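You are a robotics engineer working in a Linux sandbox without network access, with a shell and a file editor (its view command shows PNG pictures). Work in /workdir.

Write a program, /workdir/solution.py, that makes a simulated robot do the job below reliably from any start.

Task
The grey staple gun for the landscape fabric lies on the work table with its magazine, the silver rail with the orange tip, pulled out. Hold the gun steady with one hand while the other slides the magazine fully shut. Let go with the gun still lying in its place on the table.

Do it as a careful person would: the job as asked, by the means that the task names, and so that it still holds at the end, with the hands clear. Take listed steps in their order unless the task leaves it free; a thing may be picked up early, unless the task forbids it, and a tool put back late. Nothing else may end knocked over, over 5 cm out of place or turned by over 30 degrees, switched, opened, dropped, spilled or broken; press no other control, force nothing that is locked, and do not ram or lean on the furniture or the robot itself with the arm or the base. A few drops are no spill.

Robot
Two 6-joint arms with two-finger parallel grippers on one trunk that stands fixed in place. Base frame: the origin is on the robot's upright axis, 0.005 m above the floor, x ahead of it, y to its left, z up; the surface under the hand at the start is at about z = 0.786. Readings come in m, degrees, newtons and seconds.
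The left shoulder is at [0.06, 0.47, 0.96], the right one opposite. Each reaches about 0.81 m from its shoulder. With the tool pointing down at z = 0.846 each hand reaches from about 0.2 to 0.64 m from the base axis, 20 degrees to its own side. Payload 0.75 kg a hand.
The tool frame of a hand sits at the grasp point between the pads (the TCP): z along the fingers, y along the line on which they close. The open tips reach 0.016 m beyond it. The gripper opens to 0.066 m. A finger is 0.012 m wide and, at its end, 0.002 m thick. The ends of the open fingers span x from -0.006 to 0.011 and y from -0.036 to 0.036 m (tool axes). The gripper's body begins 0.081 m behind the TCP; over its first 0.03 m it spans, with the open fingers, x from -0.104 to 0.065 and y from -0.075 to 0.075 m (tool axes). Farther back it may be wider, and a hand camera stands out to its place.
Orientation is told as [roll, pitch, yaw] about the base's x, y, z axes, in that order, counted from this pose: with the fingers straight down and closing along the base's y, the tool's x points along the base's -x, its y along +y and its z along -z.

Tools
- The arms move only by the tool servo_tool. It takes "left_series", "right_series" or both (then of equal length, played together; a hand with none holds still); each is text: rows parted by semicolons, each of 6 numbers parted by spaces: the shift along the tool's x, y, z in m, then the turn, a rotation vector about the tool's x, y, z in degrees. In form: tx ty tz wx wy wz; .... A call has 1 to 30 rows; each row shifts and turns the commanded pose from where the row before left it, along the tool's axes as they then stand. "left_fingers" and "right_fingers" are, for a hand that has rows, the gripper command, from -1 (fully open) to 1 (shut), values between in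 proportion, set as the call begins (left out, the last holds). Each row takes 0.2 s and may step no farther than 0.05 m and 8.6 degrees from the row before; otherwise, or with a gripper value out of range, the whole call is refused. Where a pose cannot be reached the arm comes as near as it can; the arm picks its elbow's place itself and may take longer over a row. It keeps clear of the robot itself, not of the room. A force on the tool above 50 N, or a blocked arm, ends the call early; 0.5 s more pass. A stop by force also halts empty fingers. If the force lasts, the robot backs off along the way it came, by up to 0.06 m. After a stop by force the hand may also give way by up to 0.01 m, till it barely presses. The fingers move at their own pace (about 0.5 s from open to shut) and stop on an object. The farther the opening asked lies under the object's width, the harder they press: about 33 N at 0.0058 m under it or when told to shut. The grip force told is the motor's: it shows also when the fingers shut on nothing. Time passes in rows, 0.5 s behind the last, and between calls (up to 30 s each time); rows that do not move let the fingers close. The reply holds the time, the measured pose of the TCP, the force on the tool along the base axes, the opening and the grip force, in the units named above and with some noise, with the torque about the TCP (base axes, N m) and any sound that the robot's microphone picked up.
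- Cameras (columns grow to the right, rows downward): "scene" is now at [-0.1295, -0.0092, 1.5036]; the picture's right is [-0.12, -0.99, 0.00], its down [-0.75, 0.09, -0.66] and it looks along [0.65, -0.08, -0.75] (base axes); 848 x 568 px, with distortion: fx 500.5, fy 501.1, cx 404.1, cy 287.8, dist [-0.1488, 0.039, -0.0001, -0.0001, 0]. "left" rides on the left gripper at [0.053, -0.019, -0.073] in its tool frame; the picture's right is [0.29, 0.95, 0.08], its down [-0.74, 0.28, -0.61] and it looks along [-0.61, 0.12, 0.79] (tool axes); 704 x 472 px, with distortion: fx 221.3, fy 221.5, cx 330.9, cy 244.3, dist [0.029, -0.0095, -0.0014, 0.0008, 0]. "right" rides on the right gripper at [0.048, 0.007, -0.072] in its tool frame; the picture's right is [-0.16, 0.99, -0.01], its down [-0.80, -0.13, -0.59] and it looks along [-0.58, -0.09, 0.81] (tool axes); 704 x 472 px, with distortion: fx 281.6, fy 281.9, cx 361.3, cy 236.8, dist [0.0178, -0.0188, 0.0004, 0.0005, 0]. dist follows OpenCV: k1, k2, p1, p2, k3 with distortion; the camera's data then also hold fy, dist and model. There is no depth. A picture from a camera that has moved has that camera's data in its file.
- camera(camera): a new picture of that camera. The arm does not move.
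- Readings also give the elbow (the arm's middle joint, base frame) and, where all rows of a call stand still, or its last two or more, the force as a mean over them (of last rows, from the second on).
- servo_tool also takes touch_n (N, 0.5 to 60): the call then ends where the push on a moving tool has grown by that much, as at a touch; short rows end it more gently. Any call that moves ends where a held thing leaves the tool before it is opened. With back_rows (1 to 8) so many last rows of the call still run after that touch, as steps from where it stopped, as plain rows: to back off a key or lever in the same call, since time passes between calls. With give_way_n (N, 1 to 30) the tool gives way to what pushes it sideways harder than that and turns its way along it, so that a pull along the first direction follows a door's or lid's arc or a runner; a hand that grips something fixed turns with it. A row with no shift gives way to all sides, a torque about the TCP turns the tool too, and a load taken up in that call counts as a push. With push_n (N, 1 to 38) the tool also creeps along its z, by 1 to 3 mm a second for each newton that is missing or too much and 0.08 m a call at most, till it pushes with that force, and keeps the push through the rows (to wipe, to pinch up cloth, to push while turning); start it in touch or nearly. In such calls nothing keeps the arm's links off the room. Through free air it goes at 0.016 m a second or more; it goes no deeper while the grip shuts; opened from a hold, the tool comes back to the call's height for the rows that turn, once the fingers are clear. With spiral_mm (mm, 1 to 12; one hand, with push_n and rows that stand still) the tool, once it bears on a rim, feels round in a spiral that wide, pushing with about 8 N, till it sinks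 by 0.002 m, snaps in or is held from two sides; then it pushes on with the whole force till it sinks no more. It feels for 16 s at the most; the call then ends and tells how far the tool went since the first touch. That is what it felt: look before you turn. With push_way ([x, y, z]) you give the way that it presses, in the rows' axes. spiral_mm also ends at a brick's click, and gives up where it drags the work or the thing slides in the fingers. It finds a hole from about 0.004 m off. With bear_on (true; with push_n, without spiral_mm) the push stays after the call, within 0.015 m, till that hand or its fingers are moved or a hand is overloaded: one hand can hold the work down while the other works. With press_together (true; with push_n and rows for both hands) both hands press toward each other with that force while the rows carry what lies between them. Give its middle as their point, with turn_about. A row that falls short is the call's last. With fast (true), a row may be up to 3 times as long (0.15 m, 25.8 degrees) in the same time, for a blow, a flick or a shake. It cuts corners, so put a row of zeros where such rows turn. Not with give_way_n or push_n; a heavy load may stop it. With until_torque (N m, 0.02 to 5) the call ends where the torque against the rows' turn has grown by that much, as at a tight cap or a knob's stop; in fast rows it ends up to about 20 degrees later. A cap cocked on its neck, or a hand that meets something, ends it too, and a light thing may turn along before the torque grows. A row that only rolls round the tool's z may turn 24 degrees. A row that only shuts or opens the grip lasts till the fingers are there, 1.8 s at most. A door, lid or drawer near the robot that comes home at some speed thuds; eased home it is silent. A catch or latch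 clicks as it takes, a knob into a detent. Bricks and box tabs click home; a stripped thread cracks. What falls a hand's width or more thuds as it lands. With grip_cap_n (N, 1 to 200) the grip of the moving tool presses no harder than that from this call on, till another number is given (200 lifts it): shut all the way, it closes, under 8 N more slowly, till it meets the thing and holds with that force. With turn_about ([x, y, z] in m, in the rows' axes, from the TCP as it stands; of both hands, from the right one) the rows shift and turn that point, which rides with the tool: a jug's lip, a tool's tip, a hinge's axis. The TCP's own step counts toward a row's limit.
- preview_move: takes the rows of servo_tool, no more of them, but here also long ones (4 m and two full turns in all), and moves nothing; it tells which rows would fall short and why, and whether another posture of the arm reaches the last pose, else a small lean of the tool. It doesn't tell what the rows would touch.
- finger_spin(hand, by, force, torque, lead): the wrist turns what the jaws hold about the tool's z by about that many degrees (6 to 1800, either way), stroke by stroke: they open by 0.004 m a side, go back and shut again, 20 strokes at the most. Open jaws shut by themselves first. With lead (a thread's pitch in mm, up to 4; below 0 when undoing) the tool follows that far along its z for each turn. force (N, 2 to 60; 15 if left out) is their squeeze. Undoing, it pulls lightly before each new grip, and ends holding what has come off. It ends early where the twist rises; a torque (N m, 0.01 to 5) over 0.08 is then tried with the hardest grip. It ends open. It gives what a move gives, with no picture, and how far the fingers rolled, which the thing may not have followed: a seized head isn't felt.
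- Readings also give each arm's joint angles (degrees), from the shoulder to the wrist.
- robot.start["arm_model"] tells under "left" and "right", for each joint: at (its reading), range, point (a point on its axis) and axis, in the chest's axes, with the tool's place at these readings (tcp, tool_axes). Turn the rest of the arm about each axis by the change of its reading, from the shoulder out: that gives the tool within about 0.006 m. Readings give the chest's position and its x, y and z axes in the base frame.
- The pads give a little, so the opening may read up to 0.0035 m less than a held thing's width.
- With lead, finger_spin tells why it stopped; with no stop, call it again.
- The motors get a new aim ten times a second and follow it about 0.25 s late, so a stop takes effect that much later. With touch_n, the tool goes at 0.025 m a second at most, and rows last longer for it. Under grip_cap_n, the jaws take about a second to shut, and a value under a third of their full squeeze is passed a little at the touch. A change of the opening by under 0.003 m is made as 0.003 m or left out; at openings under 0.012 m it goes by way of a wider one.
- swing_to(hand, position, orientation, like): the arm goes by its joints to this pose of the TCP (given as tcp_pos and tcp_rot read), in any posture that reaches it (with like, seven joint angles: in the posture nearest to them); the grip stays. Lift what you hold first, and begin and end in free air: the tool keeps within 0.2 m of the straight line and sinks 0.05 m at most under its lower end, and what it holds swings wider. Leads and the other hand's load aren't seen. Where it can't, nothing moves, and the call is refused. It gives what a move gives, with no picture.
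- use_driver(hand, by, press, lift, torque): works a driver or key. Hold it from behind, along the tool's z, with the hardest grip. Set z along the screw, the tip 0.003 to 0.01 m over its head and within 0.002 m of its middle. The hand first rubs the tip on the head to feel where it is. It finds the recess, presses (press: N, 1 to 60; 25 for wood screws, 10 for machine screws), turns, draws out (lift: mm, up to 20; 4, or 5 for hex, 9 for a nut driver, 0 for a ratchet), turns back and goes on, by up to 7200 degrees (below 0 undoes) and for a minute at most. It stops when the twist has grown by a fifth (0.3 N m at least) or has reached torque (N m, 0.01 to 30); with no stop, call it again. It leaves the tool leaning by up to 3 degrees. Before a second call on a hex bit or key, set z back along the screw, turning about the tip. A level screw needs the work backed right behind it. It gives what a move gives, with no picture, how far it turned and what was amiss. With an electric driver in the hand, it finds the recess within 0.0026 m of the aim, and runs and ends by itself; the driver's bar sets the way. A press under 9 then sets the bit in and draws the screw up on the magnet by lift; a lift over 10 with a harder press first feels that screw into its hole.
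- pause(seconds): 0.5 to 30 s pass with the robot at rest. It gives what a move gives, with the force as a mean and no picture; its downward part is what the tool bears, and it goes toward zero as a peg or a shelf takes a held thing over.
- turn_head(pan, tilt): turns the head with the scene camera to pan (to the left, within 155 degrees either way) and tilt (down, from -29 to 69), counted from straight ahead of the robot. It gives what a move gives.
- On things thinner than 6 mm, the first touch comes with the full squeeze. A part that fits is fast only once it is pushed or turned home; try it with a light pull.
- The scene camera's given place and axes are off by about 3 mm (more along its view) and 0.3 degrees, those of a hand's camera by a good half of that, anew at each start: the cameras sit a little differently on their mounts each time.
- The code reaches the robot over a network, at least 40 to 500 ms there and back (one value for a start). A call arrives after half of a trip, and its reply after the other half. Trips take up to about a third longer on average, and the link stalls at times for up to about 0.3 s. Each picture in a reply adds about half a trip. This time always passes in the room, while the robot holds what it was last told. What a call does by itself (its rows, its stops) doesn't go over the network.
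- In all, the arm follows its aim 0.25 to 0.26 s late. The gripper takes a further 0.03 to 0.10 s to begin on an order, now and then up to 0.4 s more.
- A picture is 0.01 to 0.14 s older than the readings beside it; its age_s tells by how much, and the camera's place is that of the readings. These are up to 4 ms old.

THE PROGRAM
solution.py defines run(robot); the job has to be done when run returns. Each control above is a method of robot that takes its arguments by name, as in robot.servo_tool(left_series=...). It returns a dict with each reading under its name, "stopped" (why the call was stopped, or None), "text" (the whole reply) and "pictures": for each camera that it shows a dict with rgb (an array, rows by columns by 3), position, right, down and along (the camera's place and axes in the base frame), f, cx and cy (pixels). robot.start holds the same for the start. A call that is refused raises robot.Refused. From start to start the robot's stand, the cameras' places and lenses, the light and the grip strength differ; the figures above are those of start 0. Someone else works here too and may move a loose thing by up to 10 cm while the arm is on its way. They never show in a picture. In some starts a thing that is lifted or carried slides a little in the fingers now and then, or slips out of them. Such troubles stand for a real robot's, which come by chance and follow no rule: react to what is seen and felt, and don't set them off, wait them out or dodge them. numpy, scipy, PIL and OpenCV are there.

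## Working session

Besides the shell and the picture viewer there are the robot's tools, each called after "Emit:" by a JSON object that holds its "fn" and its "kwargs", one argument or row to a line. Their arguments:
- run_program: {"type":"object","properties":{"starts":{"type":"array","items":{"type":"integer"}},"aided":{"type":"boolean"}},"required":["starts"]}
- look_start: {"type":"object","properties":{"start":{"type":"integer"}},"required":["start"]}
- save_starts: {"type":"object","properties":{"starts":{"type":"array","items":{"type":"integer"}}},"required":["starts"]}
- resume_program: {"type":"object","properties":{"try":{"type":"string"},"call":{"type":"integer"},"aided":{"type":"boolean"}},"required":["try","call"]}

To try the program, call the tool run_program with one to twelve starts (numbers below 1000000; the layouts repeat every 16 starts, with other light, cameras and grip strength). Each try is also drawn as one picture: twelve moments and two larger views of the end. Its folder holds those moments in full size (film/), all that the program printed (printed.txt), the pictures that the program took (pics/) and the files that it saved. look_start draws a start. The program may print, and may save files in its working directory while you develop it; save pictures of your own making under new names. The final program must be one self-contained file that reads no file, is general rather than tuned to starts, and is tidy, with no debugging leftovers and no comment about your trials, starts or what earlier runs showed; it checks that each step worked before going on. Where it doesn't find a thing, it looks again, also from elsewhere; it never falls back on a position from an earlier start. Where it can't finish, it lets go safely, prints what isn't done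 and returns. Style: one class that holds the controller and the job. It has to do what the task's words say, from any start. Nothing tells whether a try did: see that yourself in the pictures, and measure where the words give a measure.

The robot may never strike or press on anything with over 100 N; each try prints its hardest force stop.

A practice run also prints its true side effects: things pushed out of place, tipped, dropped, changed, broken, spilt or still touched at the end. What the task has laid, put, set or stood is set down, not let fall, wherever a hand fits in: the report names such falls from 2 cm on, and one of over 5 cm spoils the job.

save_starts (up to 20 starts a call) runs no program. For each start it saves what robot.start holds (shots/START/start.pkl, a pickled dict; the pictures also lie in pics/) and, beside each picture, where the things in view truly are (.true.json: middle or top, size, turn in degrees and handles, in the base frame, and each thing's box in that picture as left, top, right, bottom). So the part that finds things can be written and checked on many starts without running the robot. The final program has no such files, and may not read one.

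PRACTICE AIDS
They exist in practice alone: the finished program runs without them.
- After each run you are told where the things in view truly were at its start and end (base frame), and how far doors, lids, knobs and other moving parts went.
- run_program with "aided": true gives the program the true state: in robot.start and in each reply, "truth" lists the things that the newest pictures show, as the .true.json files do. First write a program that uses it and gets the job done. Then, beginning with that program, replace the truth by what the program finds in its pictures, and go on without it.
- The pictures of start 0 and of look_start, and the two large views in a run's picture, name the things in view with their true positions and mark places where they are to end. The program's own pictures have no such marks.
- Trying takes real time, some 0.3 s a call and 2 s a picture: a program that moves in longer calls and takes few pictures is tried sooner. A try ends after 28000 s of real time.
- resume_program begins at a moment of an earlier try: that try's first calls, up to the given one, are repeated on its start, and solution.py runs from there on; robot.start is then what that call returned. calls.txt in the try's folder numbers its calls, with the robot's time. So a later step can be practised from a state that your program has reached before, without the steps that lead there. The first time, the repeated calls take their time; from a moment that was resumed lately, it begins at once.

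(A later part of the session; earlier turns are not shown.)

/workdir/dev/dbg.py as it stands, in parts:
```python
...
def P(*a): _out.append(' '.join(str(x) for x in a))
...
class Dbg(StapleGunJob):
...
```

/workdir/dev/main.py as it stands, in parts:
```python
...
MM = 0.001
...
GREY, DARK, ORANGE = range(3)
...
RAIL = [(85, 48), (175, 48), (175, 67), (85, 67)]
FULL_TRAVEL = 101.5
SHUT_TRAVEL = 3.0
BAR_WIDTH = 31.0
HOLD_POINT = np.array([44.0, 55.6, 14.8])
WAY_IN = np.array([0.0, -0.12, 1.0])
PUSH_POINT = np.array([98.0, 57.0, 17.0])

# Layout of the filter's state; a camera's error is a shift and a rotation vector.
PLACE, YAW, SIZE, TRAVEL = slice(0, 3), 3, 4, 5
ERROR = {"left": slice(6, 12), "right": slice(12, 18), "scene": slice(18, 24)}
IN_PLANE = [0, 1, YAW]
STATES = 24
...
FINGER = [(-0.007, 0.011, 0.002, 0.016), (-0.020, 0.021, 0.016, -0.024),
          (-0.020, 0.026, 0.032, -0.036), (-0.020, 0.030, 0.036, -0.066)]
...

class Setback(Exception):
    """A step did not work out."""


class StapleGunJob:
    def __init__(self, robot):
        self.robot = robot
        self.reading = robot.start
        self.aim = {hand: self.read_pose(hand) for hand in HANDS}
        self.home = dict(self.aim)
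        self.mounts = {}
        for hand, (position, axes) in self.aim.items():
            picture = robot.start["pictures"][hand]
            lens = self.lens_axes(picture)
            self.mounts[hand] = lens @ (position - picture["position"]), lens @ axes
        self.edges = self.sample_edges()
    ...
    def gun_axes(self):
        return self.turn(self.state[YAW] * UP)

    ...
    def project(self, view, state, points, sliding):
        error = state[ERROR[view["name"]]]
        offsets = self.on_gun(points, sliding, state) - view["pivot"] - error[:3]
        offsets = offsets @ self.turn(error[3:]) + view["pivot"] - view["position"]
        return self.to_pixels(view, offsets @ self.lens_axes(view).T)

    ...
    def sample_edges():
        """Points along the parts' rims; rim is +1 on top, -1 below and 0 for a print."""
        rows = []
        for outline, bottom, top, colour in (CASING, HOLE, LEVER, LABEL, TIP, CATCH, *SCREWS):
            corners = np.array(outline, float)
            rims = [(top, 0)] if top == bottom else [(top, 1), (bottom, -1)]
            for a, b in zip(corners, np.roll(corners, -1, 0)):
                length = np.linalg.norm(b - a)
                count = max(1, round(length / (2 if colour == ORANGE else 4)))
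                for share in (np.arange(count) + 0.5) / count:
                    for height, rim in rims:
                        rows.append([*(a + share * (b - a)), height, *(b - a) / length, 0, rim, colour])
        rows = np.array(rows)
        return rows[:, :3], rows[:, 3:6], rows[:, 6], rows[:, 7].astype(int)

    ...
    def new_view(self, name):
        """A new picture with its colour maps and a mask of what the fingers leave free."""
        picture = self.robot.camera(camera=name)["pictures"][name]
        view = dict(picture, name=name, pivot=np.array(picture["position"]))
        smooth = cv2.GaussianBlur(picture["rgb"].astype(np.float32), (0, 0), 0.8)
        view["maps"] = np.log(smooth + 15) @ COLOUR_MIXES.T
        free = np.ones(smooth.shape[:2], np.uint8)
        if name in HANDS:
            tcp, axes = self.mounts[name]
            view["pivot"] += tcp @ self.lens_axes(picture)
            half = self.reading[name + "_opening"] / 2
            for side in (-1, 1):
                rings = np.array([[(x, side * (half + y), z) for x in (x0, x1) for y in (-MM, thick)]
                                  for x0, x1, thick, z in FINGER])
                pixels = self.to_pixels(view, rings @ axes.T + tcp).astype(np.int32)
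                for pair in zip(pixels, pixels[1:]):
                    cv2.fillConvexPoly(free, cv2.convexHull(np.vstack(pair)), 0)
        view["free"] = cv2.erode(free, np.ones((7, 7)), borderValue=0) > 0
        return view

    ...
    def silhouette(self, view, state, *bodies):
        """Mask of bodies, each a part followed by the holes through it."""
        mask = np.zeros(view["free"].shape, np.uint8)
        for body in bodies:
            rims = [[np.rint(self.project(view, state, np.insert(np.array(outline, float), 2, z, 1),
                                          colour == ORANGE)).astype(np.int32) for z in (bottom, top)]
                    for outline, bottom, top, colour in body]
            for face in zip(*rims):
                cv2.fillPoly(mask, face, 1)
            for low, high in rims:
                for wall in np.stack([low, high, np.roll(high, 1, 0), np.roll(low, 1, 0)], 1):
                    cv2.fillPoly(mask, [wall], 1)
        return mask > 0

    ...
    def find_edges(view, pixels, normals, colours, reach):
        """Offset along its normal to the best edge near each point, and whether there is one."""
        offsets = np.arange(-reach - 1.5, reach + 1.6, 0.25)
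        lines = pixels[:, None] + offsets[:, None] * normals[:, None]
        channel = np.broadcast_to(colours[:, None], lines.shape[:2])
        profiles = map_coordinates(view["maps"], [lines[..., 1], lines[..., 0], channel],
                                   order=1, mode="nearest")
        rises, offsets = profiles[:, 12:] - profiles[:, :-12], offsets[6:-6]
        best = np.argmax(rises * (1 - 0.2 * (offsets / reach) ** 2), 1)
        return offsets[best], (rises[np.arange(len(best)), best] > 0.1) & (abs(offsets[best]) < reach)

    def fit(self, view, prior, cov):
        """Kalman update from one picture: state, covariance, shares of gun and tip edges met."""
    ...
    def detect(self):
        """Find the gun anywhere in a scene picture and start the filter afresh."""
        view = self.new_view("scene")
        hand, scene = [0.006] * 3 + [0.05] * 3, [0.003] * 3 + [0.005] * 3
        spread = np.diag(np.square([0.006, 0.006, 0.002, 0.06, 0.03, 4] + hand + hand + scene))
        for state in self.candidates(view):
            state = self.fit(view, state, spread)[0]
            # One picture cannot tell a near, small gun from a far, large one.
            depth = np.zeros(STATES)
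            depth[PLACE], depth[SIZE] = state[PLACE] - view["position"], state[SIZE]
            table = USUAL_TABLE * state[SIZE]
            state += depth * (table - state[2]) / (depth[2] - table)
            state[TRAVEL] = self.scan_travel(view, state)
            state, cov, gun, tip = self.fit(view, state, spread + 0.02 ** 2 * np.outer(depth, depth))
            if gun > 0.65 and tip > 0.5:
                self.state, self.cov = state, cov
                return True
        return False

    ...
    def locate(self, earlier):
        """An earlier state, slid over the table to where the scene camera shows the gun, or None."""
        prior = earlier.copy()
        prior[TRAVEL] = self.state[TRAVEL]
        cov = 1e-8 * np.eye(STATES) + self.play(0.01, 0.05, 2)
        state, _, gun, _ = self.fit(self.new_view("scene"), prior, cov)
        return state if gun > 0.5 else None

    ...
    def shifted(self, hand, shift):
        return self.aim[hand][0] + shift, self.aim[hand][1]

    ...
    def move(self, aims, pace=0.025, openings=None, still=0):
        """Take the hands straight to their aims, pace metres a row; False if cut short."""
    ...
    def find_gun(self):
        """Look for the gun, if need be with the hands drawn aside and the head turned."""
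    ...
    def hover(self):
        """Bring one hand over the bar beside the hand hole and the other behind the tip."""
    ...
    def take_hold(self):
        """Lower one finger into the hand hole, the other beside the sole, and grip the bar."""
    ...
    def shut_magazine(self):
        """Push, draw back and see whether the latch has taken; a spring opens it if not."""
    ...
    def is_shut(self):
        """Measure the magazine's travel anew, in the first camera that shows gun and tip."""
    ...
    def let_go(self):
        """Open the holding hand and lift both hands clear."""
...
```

```bash
cd /workdir && sed -n 330,900p dev/main.py
```

```text
        return state if gun > 0.5 else None

    def apart(self, one, other):
        """How far the gun's ends lie apart in two states."""
        ends = np.array([(-86.0, 0, 0), (86.0, 54, 0)])
        gaps = self.on_gun(ends, state=one) - self.on_gun(ends, state=other)
        return np.linalg.norm(gaps * LEVEL, axis=1).max()

    def check_unmoved(self):
        state = self.locate(self.state)
        if state is None or self.apart(state, self.state) > 0.006:
            raise Setback("the gun is no longer where it was seen")

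    # ------------------------------------------------------------------ motion

    def read_pose(self, hand):
        turn = Rotation.from_euler("xyz", self.reading[hand + "_tcp_rot"], degrees=True)
        return np.array(self.reading[hand + "_tcp_pos"]), turn.as_matrix() @ np.diag([-1, 1, -1])

    def true_pose(self, hand):
        """The reading, corrected by what the hand's camera has seen."""
        position, axes = self.read_pose(hand)
        error = self.state[ERROR[hand]]
        return position + error[:3], self.turn(error[3:]) @ axes

    def spot(self, hand):
        """Where the working spot of a hand's fingers is."""
        position, axes = self.true_pose(hand)
        return position + axes @ (BETWEEN_TIPS if hand == self.holder else TIP_CORNER)

    def shifted(self, hand, shift):
        return self.aim[hand][0] + shift, self.aim[hand][1]

    def steered(self, hand, goal, axes=None):
        """The aim that brings the working spot to goal if the arm trails as it does now."""
        position, now = self.true_pose(hand)
        axes = now if axes is None else axes
        tcp = goal - axes @ now.T @ (self.spot(hand) - position)
        return self.aim[hand][0] + tcp - position, self.aim[hand][1] @ now.T @ axes

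    def move(self, aims, pace=0.025, openings=None, still=0):
        """Take the hands straight to their aims, pace metres a row; False if cut short."""
        shifts = {hand: aims[hand][0] - self.aim[hand][0] for hand in aims}
        turns = {hand: Rotation.from_matrix(self.aim[hand][1].T @ aims[hand][1]).as_rotvec()
                 for hand in aims}
        count = min(28, 1 + int(max(max(np.linalg.norm(shifts[hand]) / pace,
                                        np.linalg.norm(turns[hand]) / 0.12) for hand in aims)))
        order = {hand + "_fingers": float(np.clip(1 - 2 * opening / FULL_OPENING, -1, 1))
                 for hand, opening in (openings or {}).items()}
        for hand in aims:
            shift, turn = shifts[hand] / count, turns[hand] / count
            rows = [[*(shift @ self.aim[hand][1] @ self.turn(turn * i)), *np.degrees(turn)]
                    for i in range(count)] + [[0] * 6] * still
            order[hand + "_series"] = ";".join(" ".join(f"{x:.5f}" for x in row) for row in rows)
        before, self.reading = self.reading, self.robot.servo_tool(**order)
        whole = not self.reading["stopped"] and "out of reach" not in self.reading["text"]
        self.aim.update(aims if whole else {hand: self.read_pose(hand) for hand in aims})
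        if self.cov is not None:
            # The error of a hand's readings changes with the arm's posture.
            for hand in aims:
                joints = [reading[hand + "_joint angles"] for reading in (before, self.reading)]
                change = np.radians(np.linalg.norm(np.subtract(*joints)))
                drift = [0.0006 + 0.005 * change] * 3 + [0.006 + 0.025 * change] * 3
                self.cov[ERROR[hand], ERROR[hand]] += np.diag(np.square(drift))
        return whole

    def arm_joints(self, hand):
        """Shoulder, elbow, wrist and TCP as the arm's model gives them."""
        model = self.robot.start["arm_model"][hand]
        return np.array([*model["point"][1::2], model["tcp"]]) + self.robot.start["chest position"]

    def raised(self, hand, height):
        """The aim at that height over the table, reached by the shoulder alone so as not to sway."""
        position, axes = self.aim[hand]
        shoulder = self.arm_joints(hand)[0]
        axle = np.cross(position - shoulder, UP)
        swing = self.turn(max(self.state[2] + height - position[2], 0) * axle / (axle @ axle))
        return shoulder + swing @ (position - shoulder), swing @ axes

    def stretch(self, hand, goal, axes):
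        """The share of its full length that an arm needs to put its fingertips at goal."""
        joints = self.arm_joints(hand)
        upper, fore, gripper = np.linalg.norm(np.diff(joints, axis=0), axis=1)
        wrist = goal - axes @ (BETWEEN_TIPS + gripper * UP)
        return np.linalg.norm(wrist - joints[0]) / (upper + fore)

    def working_axes(self, hand, point, leans):
        """Tool axes that close across the gun, camera inward, leaning no more than reach needs."""
        along = self.gun_axes()[:, 0]
        inward = along if hand == self.holder else -along
        upright = np.column_stack([inward, np.cross(inward, UP), -UP])
        for away, across in np.radians(leans):
            axes = self.turn(across * along) @ upright @ self.turn([0, away, 0])
            if self.stretch(hand, self.on_gun(point), axes) < 0.86:
                break
        return axes

    # --------------------------------------------------------------------- job

    def find_gun(self):
        """Look for the gun, if need be with the hands drawn aside and the head turned."""
        if self.detect():
            return
        for stage, pan in ((1, 0), (2, 0), (3, 25), (3, -25)):
            self.move({hand: (self.home[hand][0] + stage * np.array([-0.03, 0.07 * side, 0.01]),
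                              self.home[hand][1]) for hand, side in zip(HANDS, (1, -1))})
            self.robot.turn_head(pan=pan, tilt=52)
            if self.detect():
                return
        raise Setback("the staple gun with its orange tip was not found")

    def bar_opening(self):
        return BAR_WIDTH * MM * self.state[SIZE] + 0.019

    def hover(self):
        """Bring one hand over the bar beside the hand hole and the other behind the tip."""
        along = self.gun_axes()[:, 0]
        self.holder, self.pusher = HANDS if along[1] < 0 else HANDS[::-1]
        hold_axes = self.working_axes(self.holder, HOLD_POINT, HOLD_LEANS)
        push_axes = self.working_axes(self.pusher, PUSH_POINT, PUSH_LEANS)
        over_bar = self.on_gun(HOLD_POINT) + 0.1 * self.gun_axes() @ WAY_IN
        behind_tip = self.on_gun(PUSH_POINT, True) + 0.05 * along + 0.085 * UP
        self.move({self.holder: self.steered(self.holder, over_bar, hold_axes),
                   self.pusher: self.steered(self.pusher, behind_tip, push_axes)},
                  openings={self.holder: self.bar_opening(), self.pusher: 0})
        self.check_unmoved()
        self.look(self.holder)
        self.look(self.pusher, gun=0, tip=0.6)

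    def bar_miss(self):
        """Look, and tell the holding fingers' place from where they are to grip, in gun axes."""
        if not self.look(self.holder):
            raise Setback("the holding hand does not see the gun")
        return (self.spot(self.holder) - self.on_gun(HOLD_POINT)) @ self.gun_axes()

    def take_hold(self):
        """Lower one finger into the hand hole, the other beside the sole, and grip the bar."""
        hand = self.holder
        self.lowered = True
        axes = self.working_axes(hand, HOLD_POINT, HOLD_LEANS)
        for height in (0.065, 0.043, 0.036, 0.033, 0.031, 0.03):
            goal = self.on_gun(HOLD_POINT) + height * self.gun_axes() @ WAY_IN
            self.move({hand: self.steered(hand, goal, axes if height > 0.04 else None)}, 0.015)
            self.check_unmoved()
            miss = self.bar_miss()
            if miss[2] < 0.041 and np.all(abs(miss - miss[2] * WAY_IN)[:2] < [0.006, 0.0025]):
                break
        else:
            raise Setback("the holding hand does not get over the bar")
        self.taken = self.state.copy()
        if self.rest is None or self.apart(self.rest, self.taken) > 0.04:
            self.rest = self.taken
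        for _ in range(2):
            self.move({hand: self.steered(hand, self.on_gun(HOLD_POINT))}, 0.008)
            self.cov += self.play(0.002, 0.01)
            miss = self.bar_miss()
            if np.any(abs(miss) > [0.015, 0.007, 0.0065]):
                raise Setback("the fingers did not come down astride the bar")
            if miss[2] < 0.0025:
                break
        self.move({hand: self.aim[hand]}, openings={hand: 0}, still=2)
        self.cov += self.play(0.003, 0.03)
        width = self.reading[hand + "_opening"] / (BAR_WIDTH * MM * self.state[SIZE])
        if not (0.8 < width < 1.4 and self.reading[hand + "_finger_force"] > 5 and self.look(hand)):
            raise Setback("the fingers did not close on the bar")
        self.hold_pose, self.hold_aim = self.read_pose(hand), self.aim[hand]

    def braced(self):
        """The holder's aim that takes back what it has given way in the table's plane."""
        position, axes = self.read_pose(self.holder)
        twist = Rotation.from_matrix(self.hold_pose[1] @ axes.T).as_rotvec() * UP
        return (self.aim[self.holder][0] + 0.8 * (self.hold_pose[0] - position) * LEVEL,
                self.turn(0.8 * twist) @ self.aim[self.holder][1])

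    def tip_miss(self):
        """The pushing fingers' place from the middle of the orange tip's end, in gun axes."""
        return (self.spot(self.pusher) - self.on_gun(PUSH_POINT, True)) @ self.gun_axes()

    def approach_tip(self):
        """Glide down to just behind the orange tip, with the fingers shut."""
        hand = self.pusher
        axes = self.working_axes(hand, PUSH_POINT, PUSH_LEANS)
        for gap, height in ((0.04, 0.04), (0.027, 0.016), (0.016, 0.004), (0.008, 0), (0.005, 0),
                            (0.003, 0)):
            goal = self.on_gun(PUSH_POINT, True) + self.gun_axes() @ [gap, 0, height]
            self.move({hand: self.steered(hand, goal, axes if height > 0.01 else None)}, 0.012,
                      openings={hand: 0})
            if not self.look(hand, gun=0, tip=0.5):
                raise Setback("the pushing hand does not see the orange tip")
            if np.all(abs(self.tip_miss()) < [0.012, 0.003, 0.003]):
                return

    def push_home(self):
        """Slide the magazine in by short steps till it is seen to be in and goes no farther."""
        hand = self.pusher
        line = self.on_gun(PUSH_POINT)
        trail = self.aim[hand][0] - self.read_pose(hand)[0]
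        stalls = 0
        for _ in range(40):
            along, across, _ = self.gun_axes().T
            before, miss, scale = self.state[TRAVEL], self.tip_miss(), MM * self.state[SIZE]
            stride = np.clip((before - 28) * scale + miss[0], 0.006, 0.018)
            tip = self.on_gun(PUSH_POINT, True)
            straighten = np.clip((line - tip) @ across, -0.003, 0.003)
            goal = tip + (miss[0] - stride) * along + straighten * across
            whole = self.move({hand: self.steered(hand, goal), self.holder: self.braced()}, 0.005)
            self.state[TRAVEL] = max(0, before + min(0, self.tip_miss()[0]) / scale)
            self.cov += self.play(0.0015, 0.015, 3)
            seen = self.look(hand, gun=0, tip=0.4)
            stalls = stalls + 1 if miss[0] < 0.004 and before - self.state[TRAVEL] < 1.2 else 0
            load = np.linalg.norm(self.aim[hand][0] - self.read_pose(hand)[0] - trail)
            slipping = (np.any(abs(self.tip_miss()[1:]) > 0.01)
                        or self.reading[self.holder + "_opening"] < 0.7 * BAR_WIDTH * scale)
            done = stalls >= (1 if self.state[TRAVEL] < SHUT_TRAVEL else 5)
            if done or slipping or load > 0.06 or not (whole and seen):
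                break
        unloaded = self.read_pose(hand)[0], self.aim[hand][1]
        self.move({hand: unloaded, self.holder: self.hold_aim}, 0.006)

    def shut_magazine(self):
        """Push, draw back and see whether the latch has taken; a spring opens it if not."""
        for _ in range(2):
            self.approach_tip()
            self.push_home()
            self.move({self.pusher: self.shifted(self.pusher, self.gun_axes() @ [0.03, 0, 0.02])}, 0.008)
            self.move({self.pusher: self.shifted(self.pusher, self.gun_axes() @ [0.02, 0, 0.04])})
            if self.is_shut():
                return
        raise Setback("the magazine did not latch")

    def is_shut(self):
        """Measure the magazine's travel anew, in the first camera that shows gun and tip."""
        self.cov += self.play(0.002, 0.02)
        for camera in (self.pusher, "scene", self.holder):
            view = self.new_view(camera)
            prior = self.state.copy()
            prior[TRAVEL] = self.scan_travel(view, self.fit(view, prior, self.cov)[0])
            state, cov, gun, tip = self.fit(view, prior, self.cov + self.play(0, 0, 4))
            if gun > 0.55 and tip > 0.6:
                self.state, self.cov = state, cov
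                return state[TRAVEL] < SHUT_TRAVEL
        raise Setback("no camera shows whether the magazine is shut")

    def put_back(self):
        """Slide the held gun back to where it lay, if the work has shifted it."""
        state = self.taken
        for _ in range(4):
            state = self.locate(state)
            if state is None or self.apart(state, self.rest) < 0.009:
                return
            shift = self.on_gun(HOLD_POINT, state=self.rest) - self.on_gun(HOLD_POINT, state=state)
            position, axes = self.shifted(self.holder, 0.8 * shift * LEVEL)
            back = self.turn(0.8 * (self.rest[YAW] - state[YAW]) * UP)
            self.move({self.holder: (position, back @ axes)}, 0.005)
            state[IN_PLANE] += 0.8 * (self.rest - state)[IN_PLANE]
            self.state[IN_PLANE] = state[IN_PLANE]
            self.cov += self.play(0.005, 0.03)

    def let_go(self):
        """Open the holding hand and lift both hands clear."""
        if not self.lowered:
            return
        hand = self.holder
        if self.hold_pose is not None:
            self.put_back()
        slack = self.shifted(hand, (self.read_pose(hand)[0] - self.aim[hand][0]) * LEVEL)
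        self.move({hand: slack}, openings={hand: self.bar_opening()}, still=2)
        self.move({hand: self.raised(hand, 0.14) for hand in HANDS}, 0.015)
        self.lowered, self.hold_pose = False, None

    def run(self):
        trouble = None
        for _ in range(6):
            try:
                self.find_gun()
                if self.state[TRAVEL] >= SHUT_TRAVEL:
                    self.hover()
                    self.take_hold()
                    self.shut_magazine()
                    self.let_go()
                    if not self.is_shut():
                        raise Setback("the magazine opened again")
                print("The magazine is shut and the gun lies on the table.")
                return
            except (Setback, self.robot.Refused) as error:
                trouble = str(error)
                self.let_go()
        print(f"Not done: the magazine is not known to be shut; {trouble}.")


def run(robot):
    StapleGunJob(robot).run()
```

```bash
cd /workdir/dev && cp main.py main_v5.py && python3 - <<'EOF'
s=open('main.py').read()
def rep(a,b,n=1):
    global s
    assert s.count(a)>=1,(a,s.count(a))
    if n==1: assert s.count(a)==1,(a,s.count(a))
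    s=s.replace(a,b)
rep('''class Setback(Exception):
    """A step did not work out."""


class StapleGunJob:
    def __init__''','''class StapleGunJob:
    """The controller and the job. A step that does not work out raises RuntimeError."""

    def __init__''')
rep('raise Setback(','raise RuntimeError(',0)
rep('''FULL_TRAVEL = 101.5
SHUT_TRAVEL = 3.0
BAR_WIDTH = 31.0
HOLD_POINT = np.array([44.0, 55.6, 14.8])
WAY_IN = np.array([0.0, -0.12, 1.0])
PUSH_POINT = np.array([98.0, 57.0, 17.0])
''','''FULL_TRAVEL = 101.5
SHUT_TRAVEL = 3.0

# The gun is held by the bar between hand hole and sole, near the hole's rear end,
# where it cannot slide far in the fingers. They come down to it along WAY_IN.
BAR_WIDTH = 31.0
HOLD_POINT = np.array([44.0, 55.6, 14.8])
WAY_IN = np.array([0.0, -0.12, 1.0])
# The middle of the orange tip's end face when the magazine is shut.
PUSH_POINT = np.array([98.0, 57.0, 17.0])
''')
a=s.index('    def run(self):'); b=s.index('def run(robot):')
s=s[:a]+'''    def attempt(self):
        """The whole job once; the hands let go however it ends."""
        self.find_gun()
        if self.state[TRAVEL] < SHUT_TRAVEL:
            return
        try:
            self.hover()
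            self.take_hold()
            self.shut_magazine()
        finally:
            self.let_go()
        if not self.is_shut():
            raise RuntimeError("the magazine opened again")

    def run(self):
        trouble = None
        for _ in range(6):
            try:
                self.attempt()
            except (RuntimeError, self.robot.Refused) as error:
                trouble = error
            else:
                print("The magazine is shut and the gun lies on the table.")
                return
        print(f"Not done: the magazine is not known to be shut; {trouble}.")


'''+s[b:]
open('main.py','w').write(s)
EOF
cat dbg.py; awk 'length>100{print FILENAME": "FNR": "length}' main.py; python3 -m pyflakes main.py 2>&1 | head; cp main.py ../solution.py; python3 -c "import ast;ast.parse(open('main.py').read())"
```

```text
# ---- debug
import pickle
np.set_printoptions(precision=1,suppress=True,linewidth=200)
class Wrap:
    def __init__(s,r): s.r=r; s.start=r.start; s.Refused=r.Refused; s.log=[('start',{},r.start)]; s.T={}; s.up(r.start)
    def up(s,o):
        s.T.update({t['name']:t for t in o.get('truth',[])})
    def __getattr__(s,n):
        def f(**k):
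            o=getattr(s.r,n)(**k); s.log.append((n,k,o)); s.up(o); return o
        return f
_out=[]
def P(*a): _out.append(' '.join(str(x) for x in a))
_oi=Setback.__init__
def _ni(s,m): P('SETBACK',m); print('SETBACK',m); _oi(s,m)
Setback.__init__=_ni
class Dbg(StapleGunJob):
    def fit(s,view,prior,cov):
        x,c,a,b=super().fit(view,prior,cov); e=x[ERROR[view['name']]]; T=s.robot.T; t=''
        if 'staple gun' in T and 'staple magazine' in T:
            g=T['staple gun'];k=g['size'][0]/.172; t='true %s %.0f k %.3f trav %.1f'%(np.array([*g['centre'][:2],g['foot_top_z'][0]])*1000,g['yaw'],k,T['staple magazine']['now']/k*1000)
        P('   #%d fit'%(len(s.robot.log)-1),view['name'][0],'%.2f %.2f'%(a,b),x[:3]*1000,'%.1f k %.3f trav %.1f'%(np.degrees(x[3])-180,x[4],x[5]),'e',e[:3]*1000,np.degrees(e[3:]),t)
        return x,c,a,b
    def move(s,aims,*a,**k):
        import sys
        w=super().move(aims,*a,**k); o=['#%d %s t%.0f'%(len(s.robot.log)-1,sys._getframe(1).f_code.co_name,s.reading['time_s'])]
        if s.holder:
            G=s.gun_axes()
            for h in aims:
                m=(s.spot(h)-(s.on_gun(HOLD_POINT) if h==s.holder else s.on_gun(PUSH_POINT)))@G
                o+=['|',h[0],(m*1000).round(),'lag',((s.read_pose(h)[0]-s.aim[h][0])@G*1000).round(),'F',(s.reading[h+'_wrist_force']@G).round()]
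                if h==s.holder: o+=['op',s.reading[h+'_opening']]
                s.fmax=max(getattr(s,'fmax',0),np.linalg.norm(s.reading[h+'_wrist_force']))
        g=s.robot.T.get('staple gun')
        if g: o+=['G',np.array(g['centre'])*1000,g['yaw']]
        ex={k:v for k,v in s.reading.items() if k not in s.robot.start and 'allow' not in k and 'mean' not in k and 'so far' not in k}
        if not w: ex['cut']=s.reading['text'].split('\n')[-3:]
        if ex: print(o[0],ex)
        P(*o,ex or ''); return w
def run(robot):
    w=Wrap(robot); j=Dbg(w)
    try: j.run()
    finally:
        print('fmax %.0f'%j.fmax); open('dbg.txt','w').write('\n'.join(_out)); pickle.dump(w.log,open('log.pkl','wb'))
main.py: 138: 104
main.py: 156: 101
main.py: 175: 101
main.py: 196: 101
main.py: 229: 102
main.py: 302: 101
main.py: 327: 101
main.py: 404: 101
main.py: 556: 105
python3.13: No module named pyflakes
```

```bash
cd /workdir/dev && python3 - <<'EOF'
s=open('main.py').read()
def rep(a,b):
    global s
    assert s.count(a)==1,(a,s.count(a))
    s=s.replace(a,b)
rep('''                    for height, rim in rims:
                        rows.append([*(a + share * (b - a)), height, *(b - a) / length, 0, rim, colour])
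''','''                    rows += [[*(a + share * (b - a)), height, *(b - a) / length, 0, rim, colour]
                             for height, rim in rims]
''')
rep('''                rings = np.array([[(x, side * (half + y), z) for x in (x0, x1) for y in (-MM, thick)]
                                  for x0, x1, thick, z in FINGER])''','''                rings = np.array([[(x, side * (half + y), z) for x in (x0, x1) for y in (-MM, y1)]
                                  for x0, x1, y1, z in FINGER])''')
rep('''            rims = [[np.rint(self.project(view, state, np.insert(np.array(outline, float), 2, z, 1),
                                          colour == ORANGE)).astype(np.int32) for z in (bottom, top)]
                    for outline, bottom, top, colour in body]''','''            rims = [[np.rint(self.project(view, state, np.insert(np.array(outline, float), 2, z, 1),
                                          colour == ORANGE)).astype(np.int32)
                     for z in (bottom, top)] for outline, bottom, top, colour in body]''')
rep('''        return offsets[best], (rises[np.arange(len(best)), best] > 0.1) & (abs(offsets[best]) < reach)''',
'''        clear = rises[np.arange(len(best)), best] > 0.1
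        return offsets[best], clear & (abs(offsets[best]) < reach)''')
rep('''            state, cov, gun, tip = self.fit(view, state, spread + 0.02 ** 2 * np.outer(depth, depth))''',
'''            cov = spread + 0.02 ** 2 * np.outer(depth, depth)
            state, cov, gun, tip = self.fit(view, state, cov)''')
rep('''"""An earlier state, slid over the table to where the scene camera shows the gun, or None."""''',
'''"""An earlier state, slid to where the scene camera now shows the gun, or None."""''')
rep('''"""The aim at that height over the table, reached by the shoulder alone so as not to sway."""''',
'''"""The aim at that height over the table, reached without sway by the shoulder alone."""''')
rep('''            self.move({self.pusher: self.shifted(self.pusher, self.gun_axes() @ [0.03, 0, 0.02])}, 0.008)
            self.move({self.pusher: self.shifted(self.pusher, self.gun_axes() @ [0.02, 0, 0.04])})
''','''            for way, pace in (([0.03, 0, 0.02], 0.008), ([0.02, 0, 0.04], 0.025)):
                self.move({self.pusher: self.shifted(self.pusher, self.gun_axes() @ way)}, pace)
''')
open('main.py','w').write(s)
d=open('dbg.py').read()
a=d.index('_oi=Setback'); b=d.index('class Dbg')
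d=d[:a]+d[b:]
d=d.replace('''class Dbg(StapleGunJob):
''','''class Dbg(StapleGunJob):
    def attempt(s):
        try: super().attempt()
        except Exception as e:
            P('SETBACK',e); print('SETBACK',e); raise
''')
open('dbg.py','w').write(d)
EOF
awk 'length>100{print FILENAME": "FNR": "length}' main.py; cp main.py ../solution.py; cd ..; python3 -c "import solution; print(solution.StapleGunJob.sample_edges()[0].shape)"; cd dev; python3 -c "import main_v5 as s; print(s.StapleGunJob.sample_edges()[0].shape)"
```

```text
main.py: 196: 101
(730, 3)
(730, 3)
```

Emit:
{"fn": "run_program", "kwargs": {
  "starts": [3200,3217,3234,3251,3268,3285,3302,3319,3336,3353,3370,3387]
}}

```text
start 3200: the program ran to its end; ended at 48 s after 64 calls; force stops 0; side effects: none; picture: runs/010_start3200/film.png
truly, at the start (base frame, m): staple gun middle [0.398, 0.014, 0.8], turned 83.0 degrees; staple magazine middle [0.442, -0.131, 0.8], slid to 0.0957 (shut 0.0, open 0.101); staple gun lever middle [0.325, 0.011, 0.8], turned to -0.0 degrees (shut 0.0, open 27.0); magazine catch middle [0.417, -0.179, 0.8], slid to -0.0 (shut 0.0, open 0.005); sanding block middle [0.456, 0.338, 0.799], turned -97.0 degrees; staple strip middle [0.654, 0.203, 0.794], turned -117.0 degrees; staple box middle [0.662, 0.199, 0.794], turned -117.0 degrees; staple strip middle [0.67, 0.195, 0.794], turned -117.0 degrees; walnut stain tin middle [0.66, -0.182, 0.843], turned 145.0 degrees
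truly, at the end (base frame, m): staple gun middle [0.399, 0.017, 0.8], turned 84.0 degrees; staple magazine middle [0.456, -0.034, 0.8], slid to 0.0007 (shut 0.0, open 0.101); magazine catch middle [0.431, -0.082, 0.8], slid to -0.0 (shut 0.0, open 0.005); staple gun lever middle [0.327, 0.013, 0.8], turned to -0.0 degrees (shut 0.0, open 27.0); walnut stain tin middle [0.66, -0.182, 0.843], turned 145.0 degrees; sanding block middle [0.456, 0.338, 0.799], turned -97.0 degrees; herb box middle [0.87, 0.082, 0.856], turned -95.0 degrees
truly, parts that move: staple magazine slides from 0 (shut) to 101 (open) mm: 95.7 at the start, 0.7 to 95.7 on the way, 0.7 at the end; staple gun lever turns from 0 (shut) to 27 (open) degrees: -0 at the start, -0 to -0 on the way, -0 at the end; magazine catch slides from 0 (shut) to 5 (open) mm: -0 at the start, -0 to -0 on the way, -0 at the end
The magazine is shut and the gun lies on the table.

start 3217: the program ran to its end; ended at 46 s after 66 calls; force stops 0; side effects: none; picture: runs/010_start3217/film.png
truly, at the start (base frame, m): staple gun middle [0.44, 0.166, 0.894], turned 83.0 degrees; staple magazine middle [0.489, 0.004, 0.894], slid to 0.1069 (shut 0.0, open 0.112); staple gun lever middle [0.359, 0.162, 0.894], turned to -0.0 degrees (shut 0.0, open 27.0); magazine catch middle [0.462, -0.049, 0.894], slid to -0.0 (shut 0.0, open 0.005); spray can cap middle [0.655, 0.207, 1.133], turned 98.0 degrees; wasp spray can middle [0.655, 0.207, 1.01], turned 98.0 degrees; sanding block middle [0.504, 0.525, 0.895], turned -97.0 degrees
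truly, at the end (base frame, m): staple gun middle [0.442, 0.172, 0.894], turned 82.0 degrees; staple magazine middle [0.503, 0.114, 0.894], slid to 0.0008 (shut 0.0, open 0.112); magazine catch middle [0.474, 0.062, 0.894], slid to -0.0 (shut 0.0, open 0.005); staple gun lever middle [0.361, 0.17, 0.894], turned to -0.0 degrees (shut 0.0, open 27.0); wasp spray can middle [0.655, 0.207, 1.01], turned 98.0 degrees; spray can cap middle [0.655, 0.207, 1.133], turned 98.0 degrees; sanding block middle [0.504, 0.525, 0.895], turned -97.0 degrees
truly, parts that move: staple magazine slides from 0 (shut) to 112 (open) mm: 106.9 at the start, 0.8 to 106.9 on the way, 0.8 at the end; staple gun lever turns from 0 (shut) to 27 (open) degrees: -0 at the start, -0 to -0 on the way, -0 at the end; magazine catch slides from 0 (shut) to 5 (open) mm: -0 at the start, -0 to -0 on the way, -0 at the end
The magazine is shut and the gun lies on the table.

start 3234: the program ran to its end; ended at 55 s after 60 calls; force stops 0; side effects: none; picture: runs/010_start3234/film.png
truly, at the start (base frame, m): staple gun middle [0.319, 0.121, 0.766], turned 86.0 degrees; staple magazine middle [0.366, -0.023, 0.766], slid to 0.0975 (shut 0.0, open 0.098); magazine catch middle [0.345, -0.069, 0.766], slid to -0.0 (shut 0.0, open 0.005); staple gun lever middle [0.249, 0.115, 0.766], turned to -0.0 degrees (shut 0.0, open 27.0); sanding block middle [0.362, 0.435, 0.766], turned -94.0 degrees; jug cap middle [0.554, 0.503, 1.023], turned 118.0 degrees; staple strip middle [0.593, 0.359, 0.761], turned -42.0 degrees; staple box middle [0.599, 0.366, 0.76], turned -42.0 degrees
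truly, at the end (base frame, m): staple gun middle [0.32, 0.124, 0.766], turned 85.0 degrees; staple magazine middle [0.375, 0.077, 0.766], slid to 0.0007 (shut 0.0, open 0.098); magazine catch middle [0.353, 0.03, 0.766], slid to -0.0 (shut 0.0, open 0.005); staple gun lever middle [0.25, 0.119, 0.766], turned to -0.0 degrees (shut 0.0, open 27.0); sanding block middle [0.362, 0.435, 0.766], turned -94.0 degrees; staple box middle [0.599, 0.366, 0.76], turned -42.0 degrees; herb box middle [0.779, 0.124, 0.82], turned -94.0 degrees
truly, parts that move: staple magazine slides from 0 (shut) to 98 (open) mm: 97.5 at the start, 0.7 to 97.5 on the way, 0.7 at the end; magazine catch slides from 0 (shut) to 5 (open) mm: -0 at the start, -0 to -0 on the way, -0 at the end; staple gun lever turns from 0 (shut) to 27 (open) degrees: -0 at the start, -0 to -0 on the way, -0 at the end
The magazine is shut and the gun lies on the table.

start 3251: the program ran to its end; ended at 46 s after 62 calls; force stops 0; side effects: none; picture: runs/010_start3251/film.png
truly, at the start (base frame, m): staple gun middle [0.372, 0.137, 0.777], turned 89.0 degrees; staple magazine middle [0.428, -0.002, 0.777], slid to 0.0969 (shut 0.0, open 0.097); magazine catch middle [0.41, -0.05, 0.777], slid to -0.0 (shut 0.0, open 0.005); staple gun lever middle [0.303, 0.127, 0.776], turned to -0.0 degrees (shut 0.0, open 27.0); sanding block middle [0.395, 0.451, 0.776], turned -91.0 degrees; staple strip middle [0.617, 0.319, 0.771], turned -86.0 degrees; staple box middle [0.626, 0.319, 0.771], turned -86.0 degrees; staple strip middle [0.635, 0.32, 0.771], turned -86.0 degrees
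truly, at the end (base frame, m): staple gun middle [0.374, 0.14, 0.777], turned 90.0 degrees; staple magazine middle [0.432, 0.098, 0.777], slid to 0.0007 (shut 0.0, open 0.097); magazine catch middle [0.414, 0.05, 0.777], slid to -0.0 (shut 0.0, open 0.005); staple gun lever middle [0.305, 0.129, 0.776], turned to -0.0 degrees (shut 0.0, open 27.0); staple strip middle [0.617, 0.319, 0.771], turned -86.0 degrees; staple box middle [0.626, 0.319, 0.771], turned -86.0 degrees; sanding block middle [0.395, 0.451, 0.776], turned -91.0 degrees; herb box middle [0.826, 0.183, 0.83], turned -97.0 degrees
truly, parts that move: staple magazine slides from 0 (shut) to 97 (open) mm: 96.9 at the start, 0.7 to 96.9 on the way, 0.7 at the end; magazine catch slides from 0 (shut) to 5 (open) mm: -0 at the start, -0 to -0 on the way, -0 at the end; staple gun lever turns from 0 (shut) to 27 (open) degrees: -0 at the start, -0 to -0 on the way, -0 at the end
The magazine is shut and the gun lies on the table.

start 3268: the program ran to its end; ended at 49 s after 62 calls; force stops 0; side effects: none; picture: runs/010_start3268/film.png
truly, at the start (base frame, m): staple gun middle [0.378, 0.094, 0.809], turned 94.0 degrees; staple magazine middle [0.449, -0.042, 0.809], slid to 0.0966 (shut 0.0, open 0.102); magazine catch middle [0.433, -0.094, 0.809], slid to -0.0 (shut 0.0, open 0.005); staple gun lever middle [0.306, 0.078, 0.809], turned to -0.0 degrees (shut 0.0, open 27.0); spray can cap middle [0.662, -0.086, 0.968], turned 140.0 degrees; wood sealer can middle [0.662, -0.086, 0.884], turned 140.0 degrees; sanding block middle [0.376, 0.426, 0.808], turned -86.0 degrees
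truly, at the end (base frame, m): staple gun middle [0.379, 0.096, 0.809], turned 95.0 degrees; staple magazine middle [0.444, 0.057, 0.809], slid to 0.0008 (shut 0.0, open 0.102); magazine catch middle [0.43, 0.005, 0.809], slid to -0.0 (shut 0.0, open 0.005); staple gun lever middle [0.308, 0.078, 0.809], turned to -0.0 degrees (shut 0.0, open 27.0); wood sealer can middle [0.662, -0.086, 0.884], turned 140.0 degrees; spray can cap middle [0.662, -0.086, 0.968], turned 140.0 degrees; staple strip middle [0.604, 0.314, 0.803], turned -76.0 degrees; staple box middle [0.613, 0.317, 0.803], turned -76.0 degrees; staple strip middle [0.623, 0.319, 0.803], turned -76.0 degrees; sanding block middle [0.376, 0.426, 0.808], turned -86.0 degrees; herb box middle [0.852, 0.16, 0.865], turned -83.0 degrees
truly, parts that move: staple magazine slides from 0 (shut) to 102 (open) mm: 96.6 at the start, 0.8 to 96.6 on the way, 0.8 at the end; magazine catch slides from 0 (shut) to 5 (open) mm: -0 at the start, -0 to -0 on the way, -0 at the end; staple gun lever turns from 0 (shut) to 27 (open) degrees: -0 at the start, -0 to -0 on the way, -0 at the end
The magazine is shut and the gun lies on the table.

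start 3285: the program ran to its end; ended at 48 s after 64 calls; force stops 0; side effects: none; picture: runs/010_start3285/film.png
truly, at the start (base frame, m): staple gun middle [0.392, 0.127, 0.864], turned 96.0 degrees; staple magazine middle [0.473, -0.019, 0.864], slid to 0.1079 (shut 0.0, open 0.108); staple gun lever middle [0.317, 0.107, 0.864], turned to -0.0 degrees (shut 0.0, open 27.0); magazine catch middle [0.459, -0.075, 0.864], slid to -0.0 (shut 0.0, open 0.005); walnut stain tin middle [0.658, 0.205, 0.909], turned -74.0 degrees; sanding block middle [0.377, 0.478, 0.864], turned -84.0 degrees; oak stain tin middle [0.702, -0.006, 0.909], turned -18.0 degrees; staple strip middle [0.624, 0.407, 0.858], turned -97.0 degrees; staple box middle [0.634, 0.406, 0.858], turned -97.0 degrees
truly, at the end (base frame, m): staple gun middle [0.395, 0.131, 0.864], turned 96.0 degrees; staple magazine middle [0.465, 0.091, 0.864], slid to 0.0008 (shut 0.0, open 0.108); magazine catch middle [0.451, 0.036, 0.864], slid to -0.0 (shut 0.0, open 0.005); staple gun lever middle [0.32, 0.11, 0.864], turned to -0.0 degrees (shut 0.0, open 27.0); oak stain tin middle [0.702, -0.006, 0.909], turned -18.0 degrees; walnut stain tin middle [0.658, 0.205, 0.909], turned -74.0 degrees; staple box middle [0.634, 0.406, 0.858], turned -97.0 degrees; sanding block middle [0.377, 0.478, 0.864], turned -84.0 degrees
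truly, parts that move: staple magazine slides from 0 (shut) to 108 (open) mm: 107.9 at the start, 0.8 to 107.9 on the way, 0.8 at the end; staple gun lever turns from 0 (shut) to 27 (open) degrees: -0 at the start, -0 to -0 on the way, -0 at the end; magazine catch slides from 0 (shut) to 5 (open) mm: -0 at the start, -0 to -0 on the way, -0 at the end
The magazine is shut and the gun lies on the table.

start 3302: the program ran to its end; ended at 58 s after 62 calls; force stops 0; side effects: none; picture: runs/010_start3302/film.png
truly, at the start (base frame, m): staple gun middle [0.368, 0.121, 0.803], turned 92.0 degrees; staple magazine middle [0.434, -0.023, 0.803], slid to 0.1021 (shut 0.0, open 0.102); staple gun lever middle [0.296, 0.107, 0.803], turned to -0.0 degrees (shut 0.0, open 27.0); magazine catch middle [0.417, -0.074, 0.803], slid to -0.0 (shut 0.0, open 0.005); sanding block middle [0.378, 0.453, 0.804], turned -88.0 degrees
truly, at the end (base frame, m): staple gun middle [0.37, 0.125, 0.803], turned 92.0 degrees; staple magazine middle [0.433, 0.082, 0.803], slid to 0.0008 (shut 0.0, open 0.102); magazine catch middle [0.416, 0.031, 0.803], slid to -0.0 (shut 0.0, open 0.005); staple gun lever middle [0.298, 0.11, 0.803], turned to -0.0 degrees (shut 0.0, open 27.0); staple box middle [0.615, 0.318, 0.798], turned -129.0 degrees; sanding block middle [0.378, 0.453, 0.804], turned -88.0 degrees; herb box middle [0.835, 0.207, 0.86], turned -87.0 degrees
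truly, parts that move: staple magazine slides from 0 (shut) to 102 (open) mm: 102.1 at the start, 0.8 to 102.1 on the way, 0.8 at the end; staple gun lever turns from 0 (shut) to 27 (open) degrees: -0 at the start, -0 to -0 on the way, -0 at the end; magazine catch slides from 0 (shut) to 5 (open) mm: -0 at the start, -0 to -0 on the way, -0 at the end
The magazine is shut and the gun lies on the table.

start 3319: the program ran to its end; ended at 60 s after 60 calls; force stops 0; side effects: none; picture: runs/010_start3319/film.png
truly, at the start (base frame, m): staple gun middle [0.312, 0.1, 0.776], turned 91.0 degrees; staple magazine middle [0.371, -0.034, 0.776], slid to 0.0937 (shut 0.0, open 0.097); magazine catch middle [0.354, -0.082, 0.776], slid to -0.0 (shut 0.0, open 0.005); staple gun lever middle [0.243, 0.089, 0.776], turned to -0.0 degrees (shut 0.0, open 27.0); sanding block middle [0.328, 0.414, 0.776], turned -89.0 degrees; small spray bottle trigger middle [0.556, 0.493, 0.929], turned to -0.0 degrees (shut 0.0, open 20.0); staple strip middle [0.569, 0.334, 0.771], turned -89.0 degrees; small spray bottle middle [0.531, 0.48, 0.866], turned -153.0 degrees; staple box middle [0.578, 0.334, 0.771], turned -89.0 degrees; staple strip middle [0.586, 0.334, 0.771], turned -89.0 degrees; large landscape fabric sheet middle [0.663, -0.423, 0.767], its own corners [[0.456, -0.677, 0.776], [0.453, -0.168, 0.764], [0.466, -0.167, 0.781], [0.469, -0.675, 0.776]], 18% lying open
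truly, at the end (base frame, m): staple gun middle [0.315, 0.103, 0.776], turned 91.0 degrees; staple magazine middle [0.374, 0.061, 0.776], slid to 0.0007 (shut 0.0, open 0.097); magazine catch middle [0.356, 0.013, 0.776], slid to -0.0 (shut 0.0, open 0.005); staple gun lever middle [0.246, 0.091, 0.776], turned to -0.0 degrees (shut 0.0, open 27.0); sanding block middle [0.328, 0.414, 0.776], turned -89.0 degrees; herb box middle [0.763, 0.179, 0.83], turned -89.0 degrees
truly, parts that move: staple magazine slides from 0 (shut) to 97 (open) mm: 93.7 at the start, 0.7 to 93.7 on the way, 0.7 at the end; magazine catch slides from 0 (shut) to 5 (open) mm: -0 at the start, -0 to -0 on the way, -0 at the end; staple gun lever turns from 0 (shut) to 27 (open) degrees: -0 at the start, -0 to -0 on the way, -0 at the end; small spray bottle trigger turns from 0 (shut) to 20 (open) degrees: -0 at the start, -0 to -0 on the way, -0 at the end
The magazine is shut and the gun lies on the table.

start 3336: the program ran to its end; ended at 42 s after 62 calls; force stops 0; side effects: none; picture: runs/010_start3336/film.png
truly, at the start (base frame, m): staple gun middle [0.408, 0.093, 0.78], turned 93.0 degrees; staple magazine middle [0.475, -0.046, 0.78], slid to 0.0991 (shut 0.0, open 0.099); staple gun lever middle [0.338, 0.078, 0.78], turned to -0.0 degrees (shut 0.0, open 27.0); magazine catch middle [0.459, -0.096, 0.78], slid to -0.0 (shut 0.0, open 0.005); putty tin middle [0.653, 0.209, 0.821], turned -57.0 degrees; sanding block middle [0.412, 0.415, 0.78], turned -87.0 degrees; grease tin middle [0.666, 0.05, 0.837], turned 67.0 degrees; staple strip middle [0.622, 0.347, 0.774], turned -139.0 degrees; staple strip middle [0.633, 0.334, 0.774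], turned -139.0 degrees; staple box middle [0.627, 0.341, 0.775], turned -139.0 degrees
truly, at the end (base frame, m): staple gun middle [0.411, 0.096, 0.78], turned 93.0 degrees; staple magazine middle [0.473, 0.056, 0.78], slid to 0.0007 (shut 0.0, open 0.099); magazine catch middle [0.457, 0.006, 0.78], slid to -0.0 (shut 0.0, open 0.005); staple gun lever middle [0.341, 0.081, 0.78], turned to -0.0 degrees (shut 0.0, open 27.0); grease tin middle [0.666, 0.05, 0.837], turned 67.0 degrees; putty tin middle [0.653, 0.209, 0.821], turned -57.0 degrees; staple box middle [0.627, 0.341, 0.775], turned -139.0 degrees; staple strip middle [0.622, 0.347, 0.774], turned -139.0 degrees; sanding block middle [0.412, 0.415, 0.78], turned -87.0 degrees; herb box middle [0.857, 0.187, 0.835], turned -88.0 degrees
truly, parts that move: staple magazine slides from 0 (shut) to 99 (open) mm: 99.1 at the start, 0.7 to 99.1 on the way, 0.7 at the end; staple gun lever turns from 0 (shut) to 27 (open) degrees: -0 at the start, -0 to -0 on the way, -0 at the end; magazine catch slides from 0 (shut) to 5 (open) mm: -0 at the start, -0 to -0 on the way, -0 at the end
The magazine is shut and the gun lies on the table.

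start 3353: the program ran to its end; ended at 42 s after 62 calls; force stops 0; side effects: none; picture: runs/010_start3353/film.png
truly, at the start (base frame, m): staple gun middle [0.383, 0.059, 0.79], turned 89.0 degrees; staple magazine middle [0.441, -0.083, 0.79], slid to 0.0983 (shut 0.0, open 0.098); magazine catch middle [0.422, -0.131, 0.79], slid to -0.0 (shut 0.0, open 0.005); staple gun lever middle [0.313, 0.048, 0.79], turned to -0.0 degrees (shut 0.0, open 27.0); sanding block middle [0.406, 0.378, 0.791], turned -91.0 degrees; staple strip middle [0.602, 0.265, 0.785], turned -93.0 degrees; staple box middle [0.611, 0.265, 0.785], turned -93.0 degrees; staple strip middle [0.621, 0.264, 0.785], turned -93.0 degrees
truly, at the end (base frame, m): staple gun middle [0.385, 0.061, 0.79], turned 90.0 degrees; staple magazine middle [0.444, 0.018, 0.79], slid to 0.0007 (shut 0.0, open 0.098); magazine catch middle [0.426, -0.031, 0.79], slid to -0.0 (shut 0.0, open 0.005); staple gun lever middle [0.315, 0.05, 0.79], turned to -0.0 degrees (shut 0.0, open 27.0); herb box middle [0.794, 0.101, 0.845], turned -90.0 degrees; sanding block middle [0.406, 0.378, 0.791], turned -91.0 degrees
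truly, parts that move: staple magazine slides from 0 (shut) to 98 (open) mm: 98.3 at the start, 0.7 to 98.3 on the way, 0.7 at the end; magazine catch slides from 0 (shut) to 5 (open) mm: -0 at the start, -0 to -0 on the way, -0 at the end; staple gun lever turns from 0 (shut) to 27 (open) degrees: -0 at the start, -0 to -0 on the way, -0 at the end
The magazine is shut and the gun lies on the table.

start 3370: the program ran to its end; ended at 63 s after 62 calls; force stops 0; side effects: none; picture: runs/010_start3370/film.png
truly, at the start (base frame, m): staple gun middle [0.351, 0.069, 0.782], turned 91.0 degrees; staple magazine middle [0.412, -0.072, 0.782], slid to 0.0986 (shut 0.0, open 0.099); staple gun lever middle [0.281, 0.057, 0.782], turned to -0.0 degrees (shut 0.0, open 27.0); magazine catch middle [0.394, -0.121, 0.782], slid to -0.0 (shut 0.0, open 0.005); sanding block middle [0.368, 0.389, 0.784], turned -89.0 degrees; staple strip middle [0.591, 0.299, 0.776], turned -121.0 degrees; staple box middle [0.599, 0.294, 0.777], turned -121.0 degrees; staple strip middle [0.608, 0.289, 0.776], turned -121.0 degrees
truly, at the end (base frame, m): staple gun middle [0.354, 0.071, 0.782], turned 90.0 degrees; staple magazine middle [0.413, 0.029, 0.782], slid to 0.0007 (shut 0.0, open 0.099); magazine catch middle [0.395, -0.02, 0.782], slid to -0.0 (shut 0.0, open 0.005); staple gun lever middle [0.284, 0.06, 0.782], turned to -0.0 degrees (shut 0.0, open 27.0); sanding block middle [0.368, 0.389, 0.784], turned -89.0 degrees; herb box middle [0.797, 0.166, 0.837], turned -97.0 degrees
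truly, parts that move: staple magazine slides from 0 (shut) to 99 (open) mm: 98.6 at the start, 0.7 to 98.6 on the way, 0.7 at the end; staple gun lever turns from 0 (shut) to 27 (open) degrees: -0 at the start, -0 to -0 on the way, -0 at the end; magazine catch slides from 0 (shut) to 5 (open) mm: -0 at the start, -0 to -0 on the way, -0 at the end
The magazine is shut and the gun lies on the table.

start 3387: the program ran to its end; ended at 45 s after 62 calls; force stops 0; side effects: none; picture: runs/010_start3387/film.png
truly, at the start (base frame, m): staple gun middle [0.373, 0.118, 0.856], turned 85.0 degrees; staple magazine middle [0.426, -0.042, 0.856], slid to 0.1085 (shut 0.0, open 0.109); magazine catch middle [0.401, -0.094, 0.856], slid to -0.0 (shut 0.0, open 0.005); staple gun lever middle [0.295, 0.112, 0.856], turned to -0.0 degrees (shut 0.0, open 27.0); oak stain tin middle [0.656, 0.205, 0.901], turned 22.0 degrees; sanding block middle [0.424, 0.468, 0.857], turned -95.0 degrees
truly, at the end (base frame, m): staple gun middle [0.376, 0.123, 0.856], turned 86.0 degrees; staple magazine middle [0.437, 0.071, 0.856], slid to 0.0008 (shut 0.0, open 0.109); magazine catch middle [0.413, 0.019, 0.856], slid to -0.0 (shut 0.0, open 0.005); staple gun lever middle [0.298, 0.117, 0.856], turned to -0.0 degrees (shut 0.0, open 27.0); oak stain tin middle [0.656, 0.205, 0.901], turned 22.0 degrees; staple box middle [0.673, 0.361, 0.849], turned -140.0 degrees; sanding block middle [0.424, 0.468, 0.857], turned -95.0 degrees
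truly, parts that move: staple magazine slides from 0 (shut) to 109 (open) mm: 108.5 at the start, 0.8 to 108.5 on the way, 0.8 at the end; magazine catch slides from 0 (shut) to 5 (open) mm: -0 at the start, -0 to -0 on the way, -0 at the end; staple gun lever turns from 0 (shut) to 27 (open) degrees: -0 at the start, -0 to -0 on the way, -0 at the end
The magazine is shut and the gun lies on the table.
```

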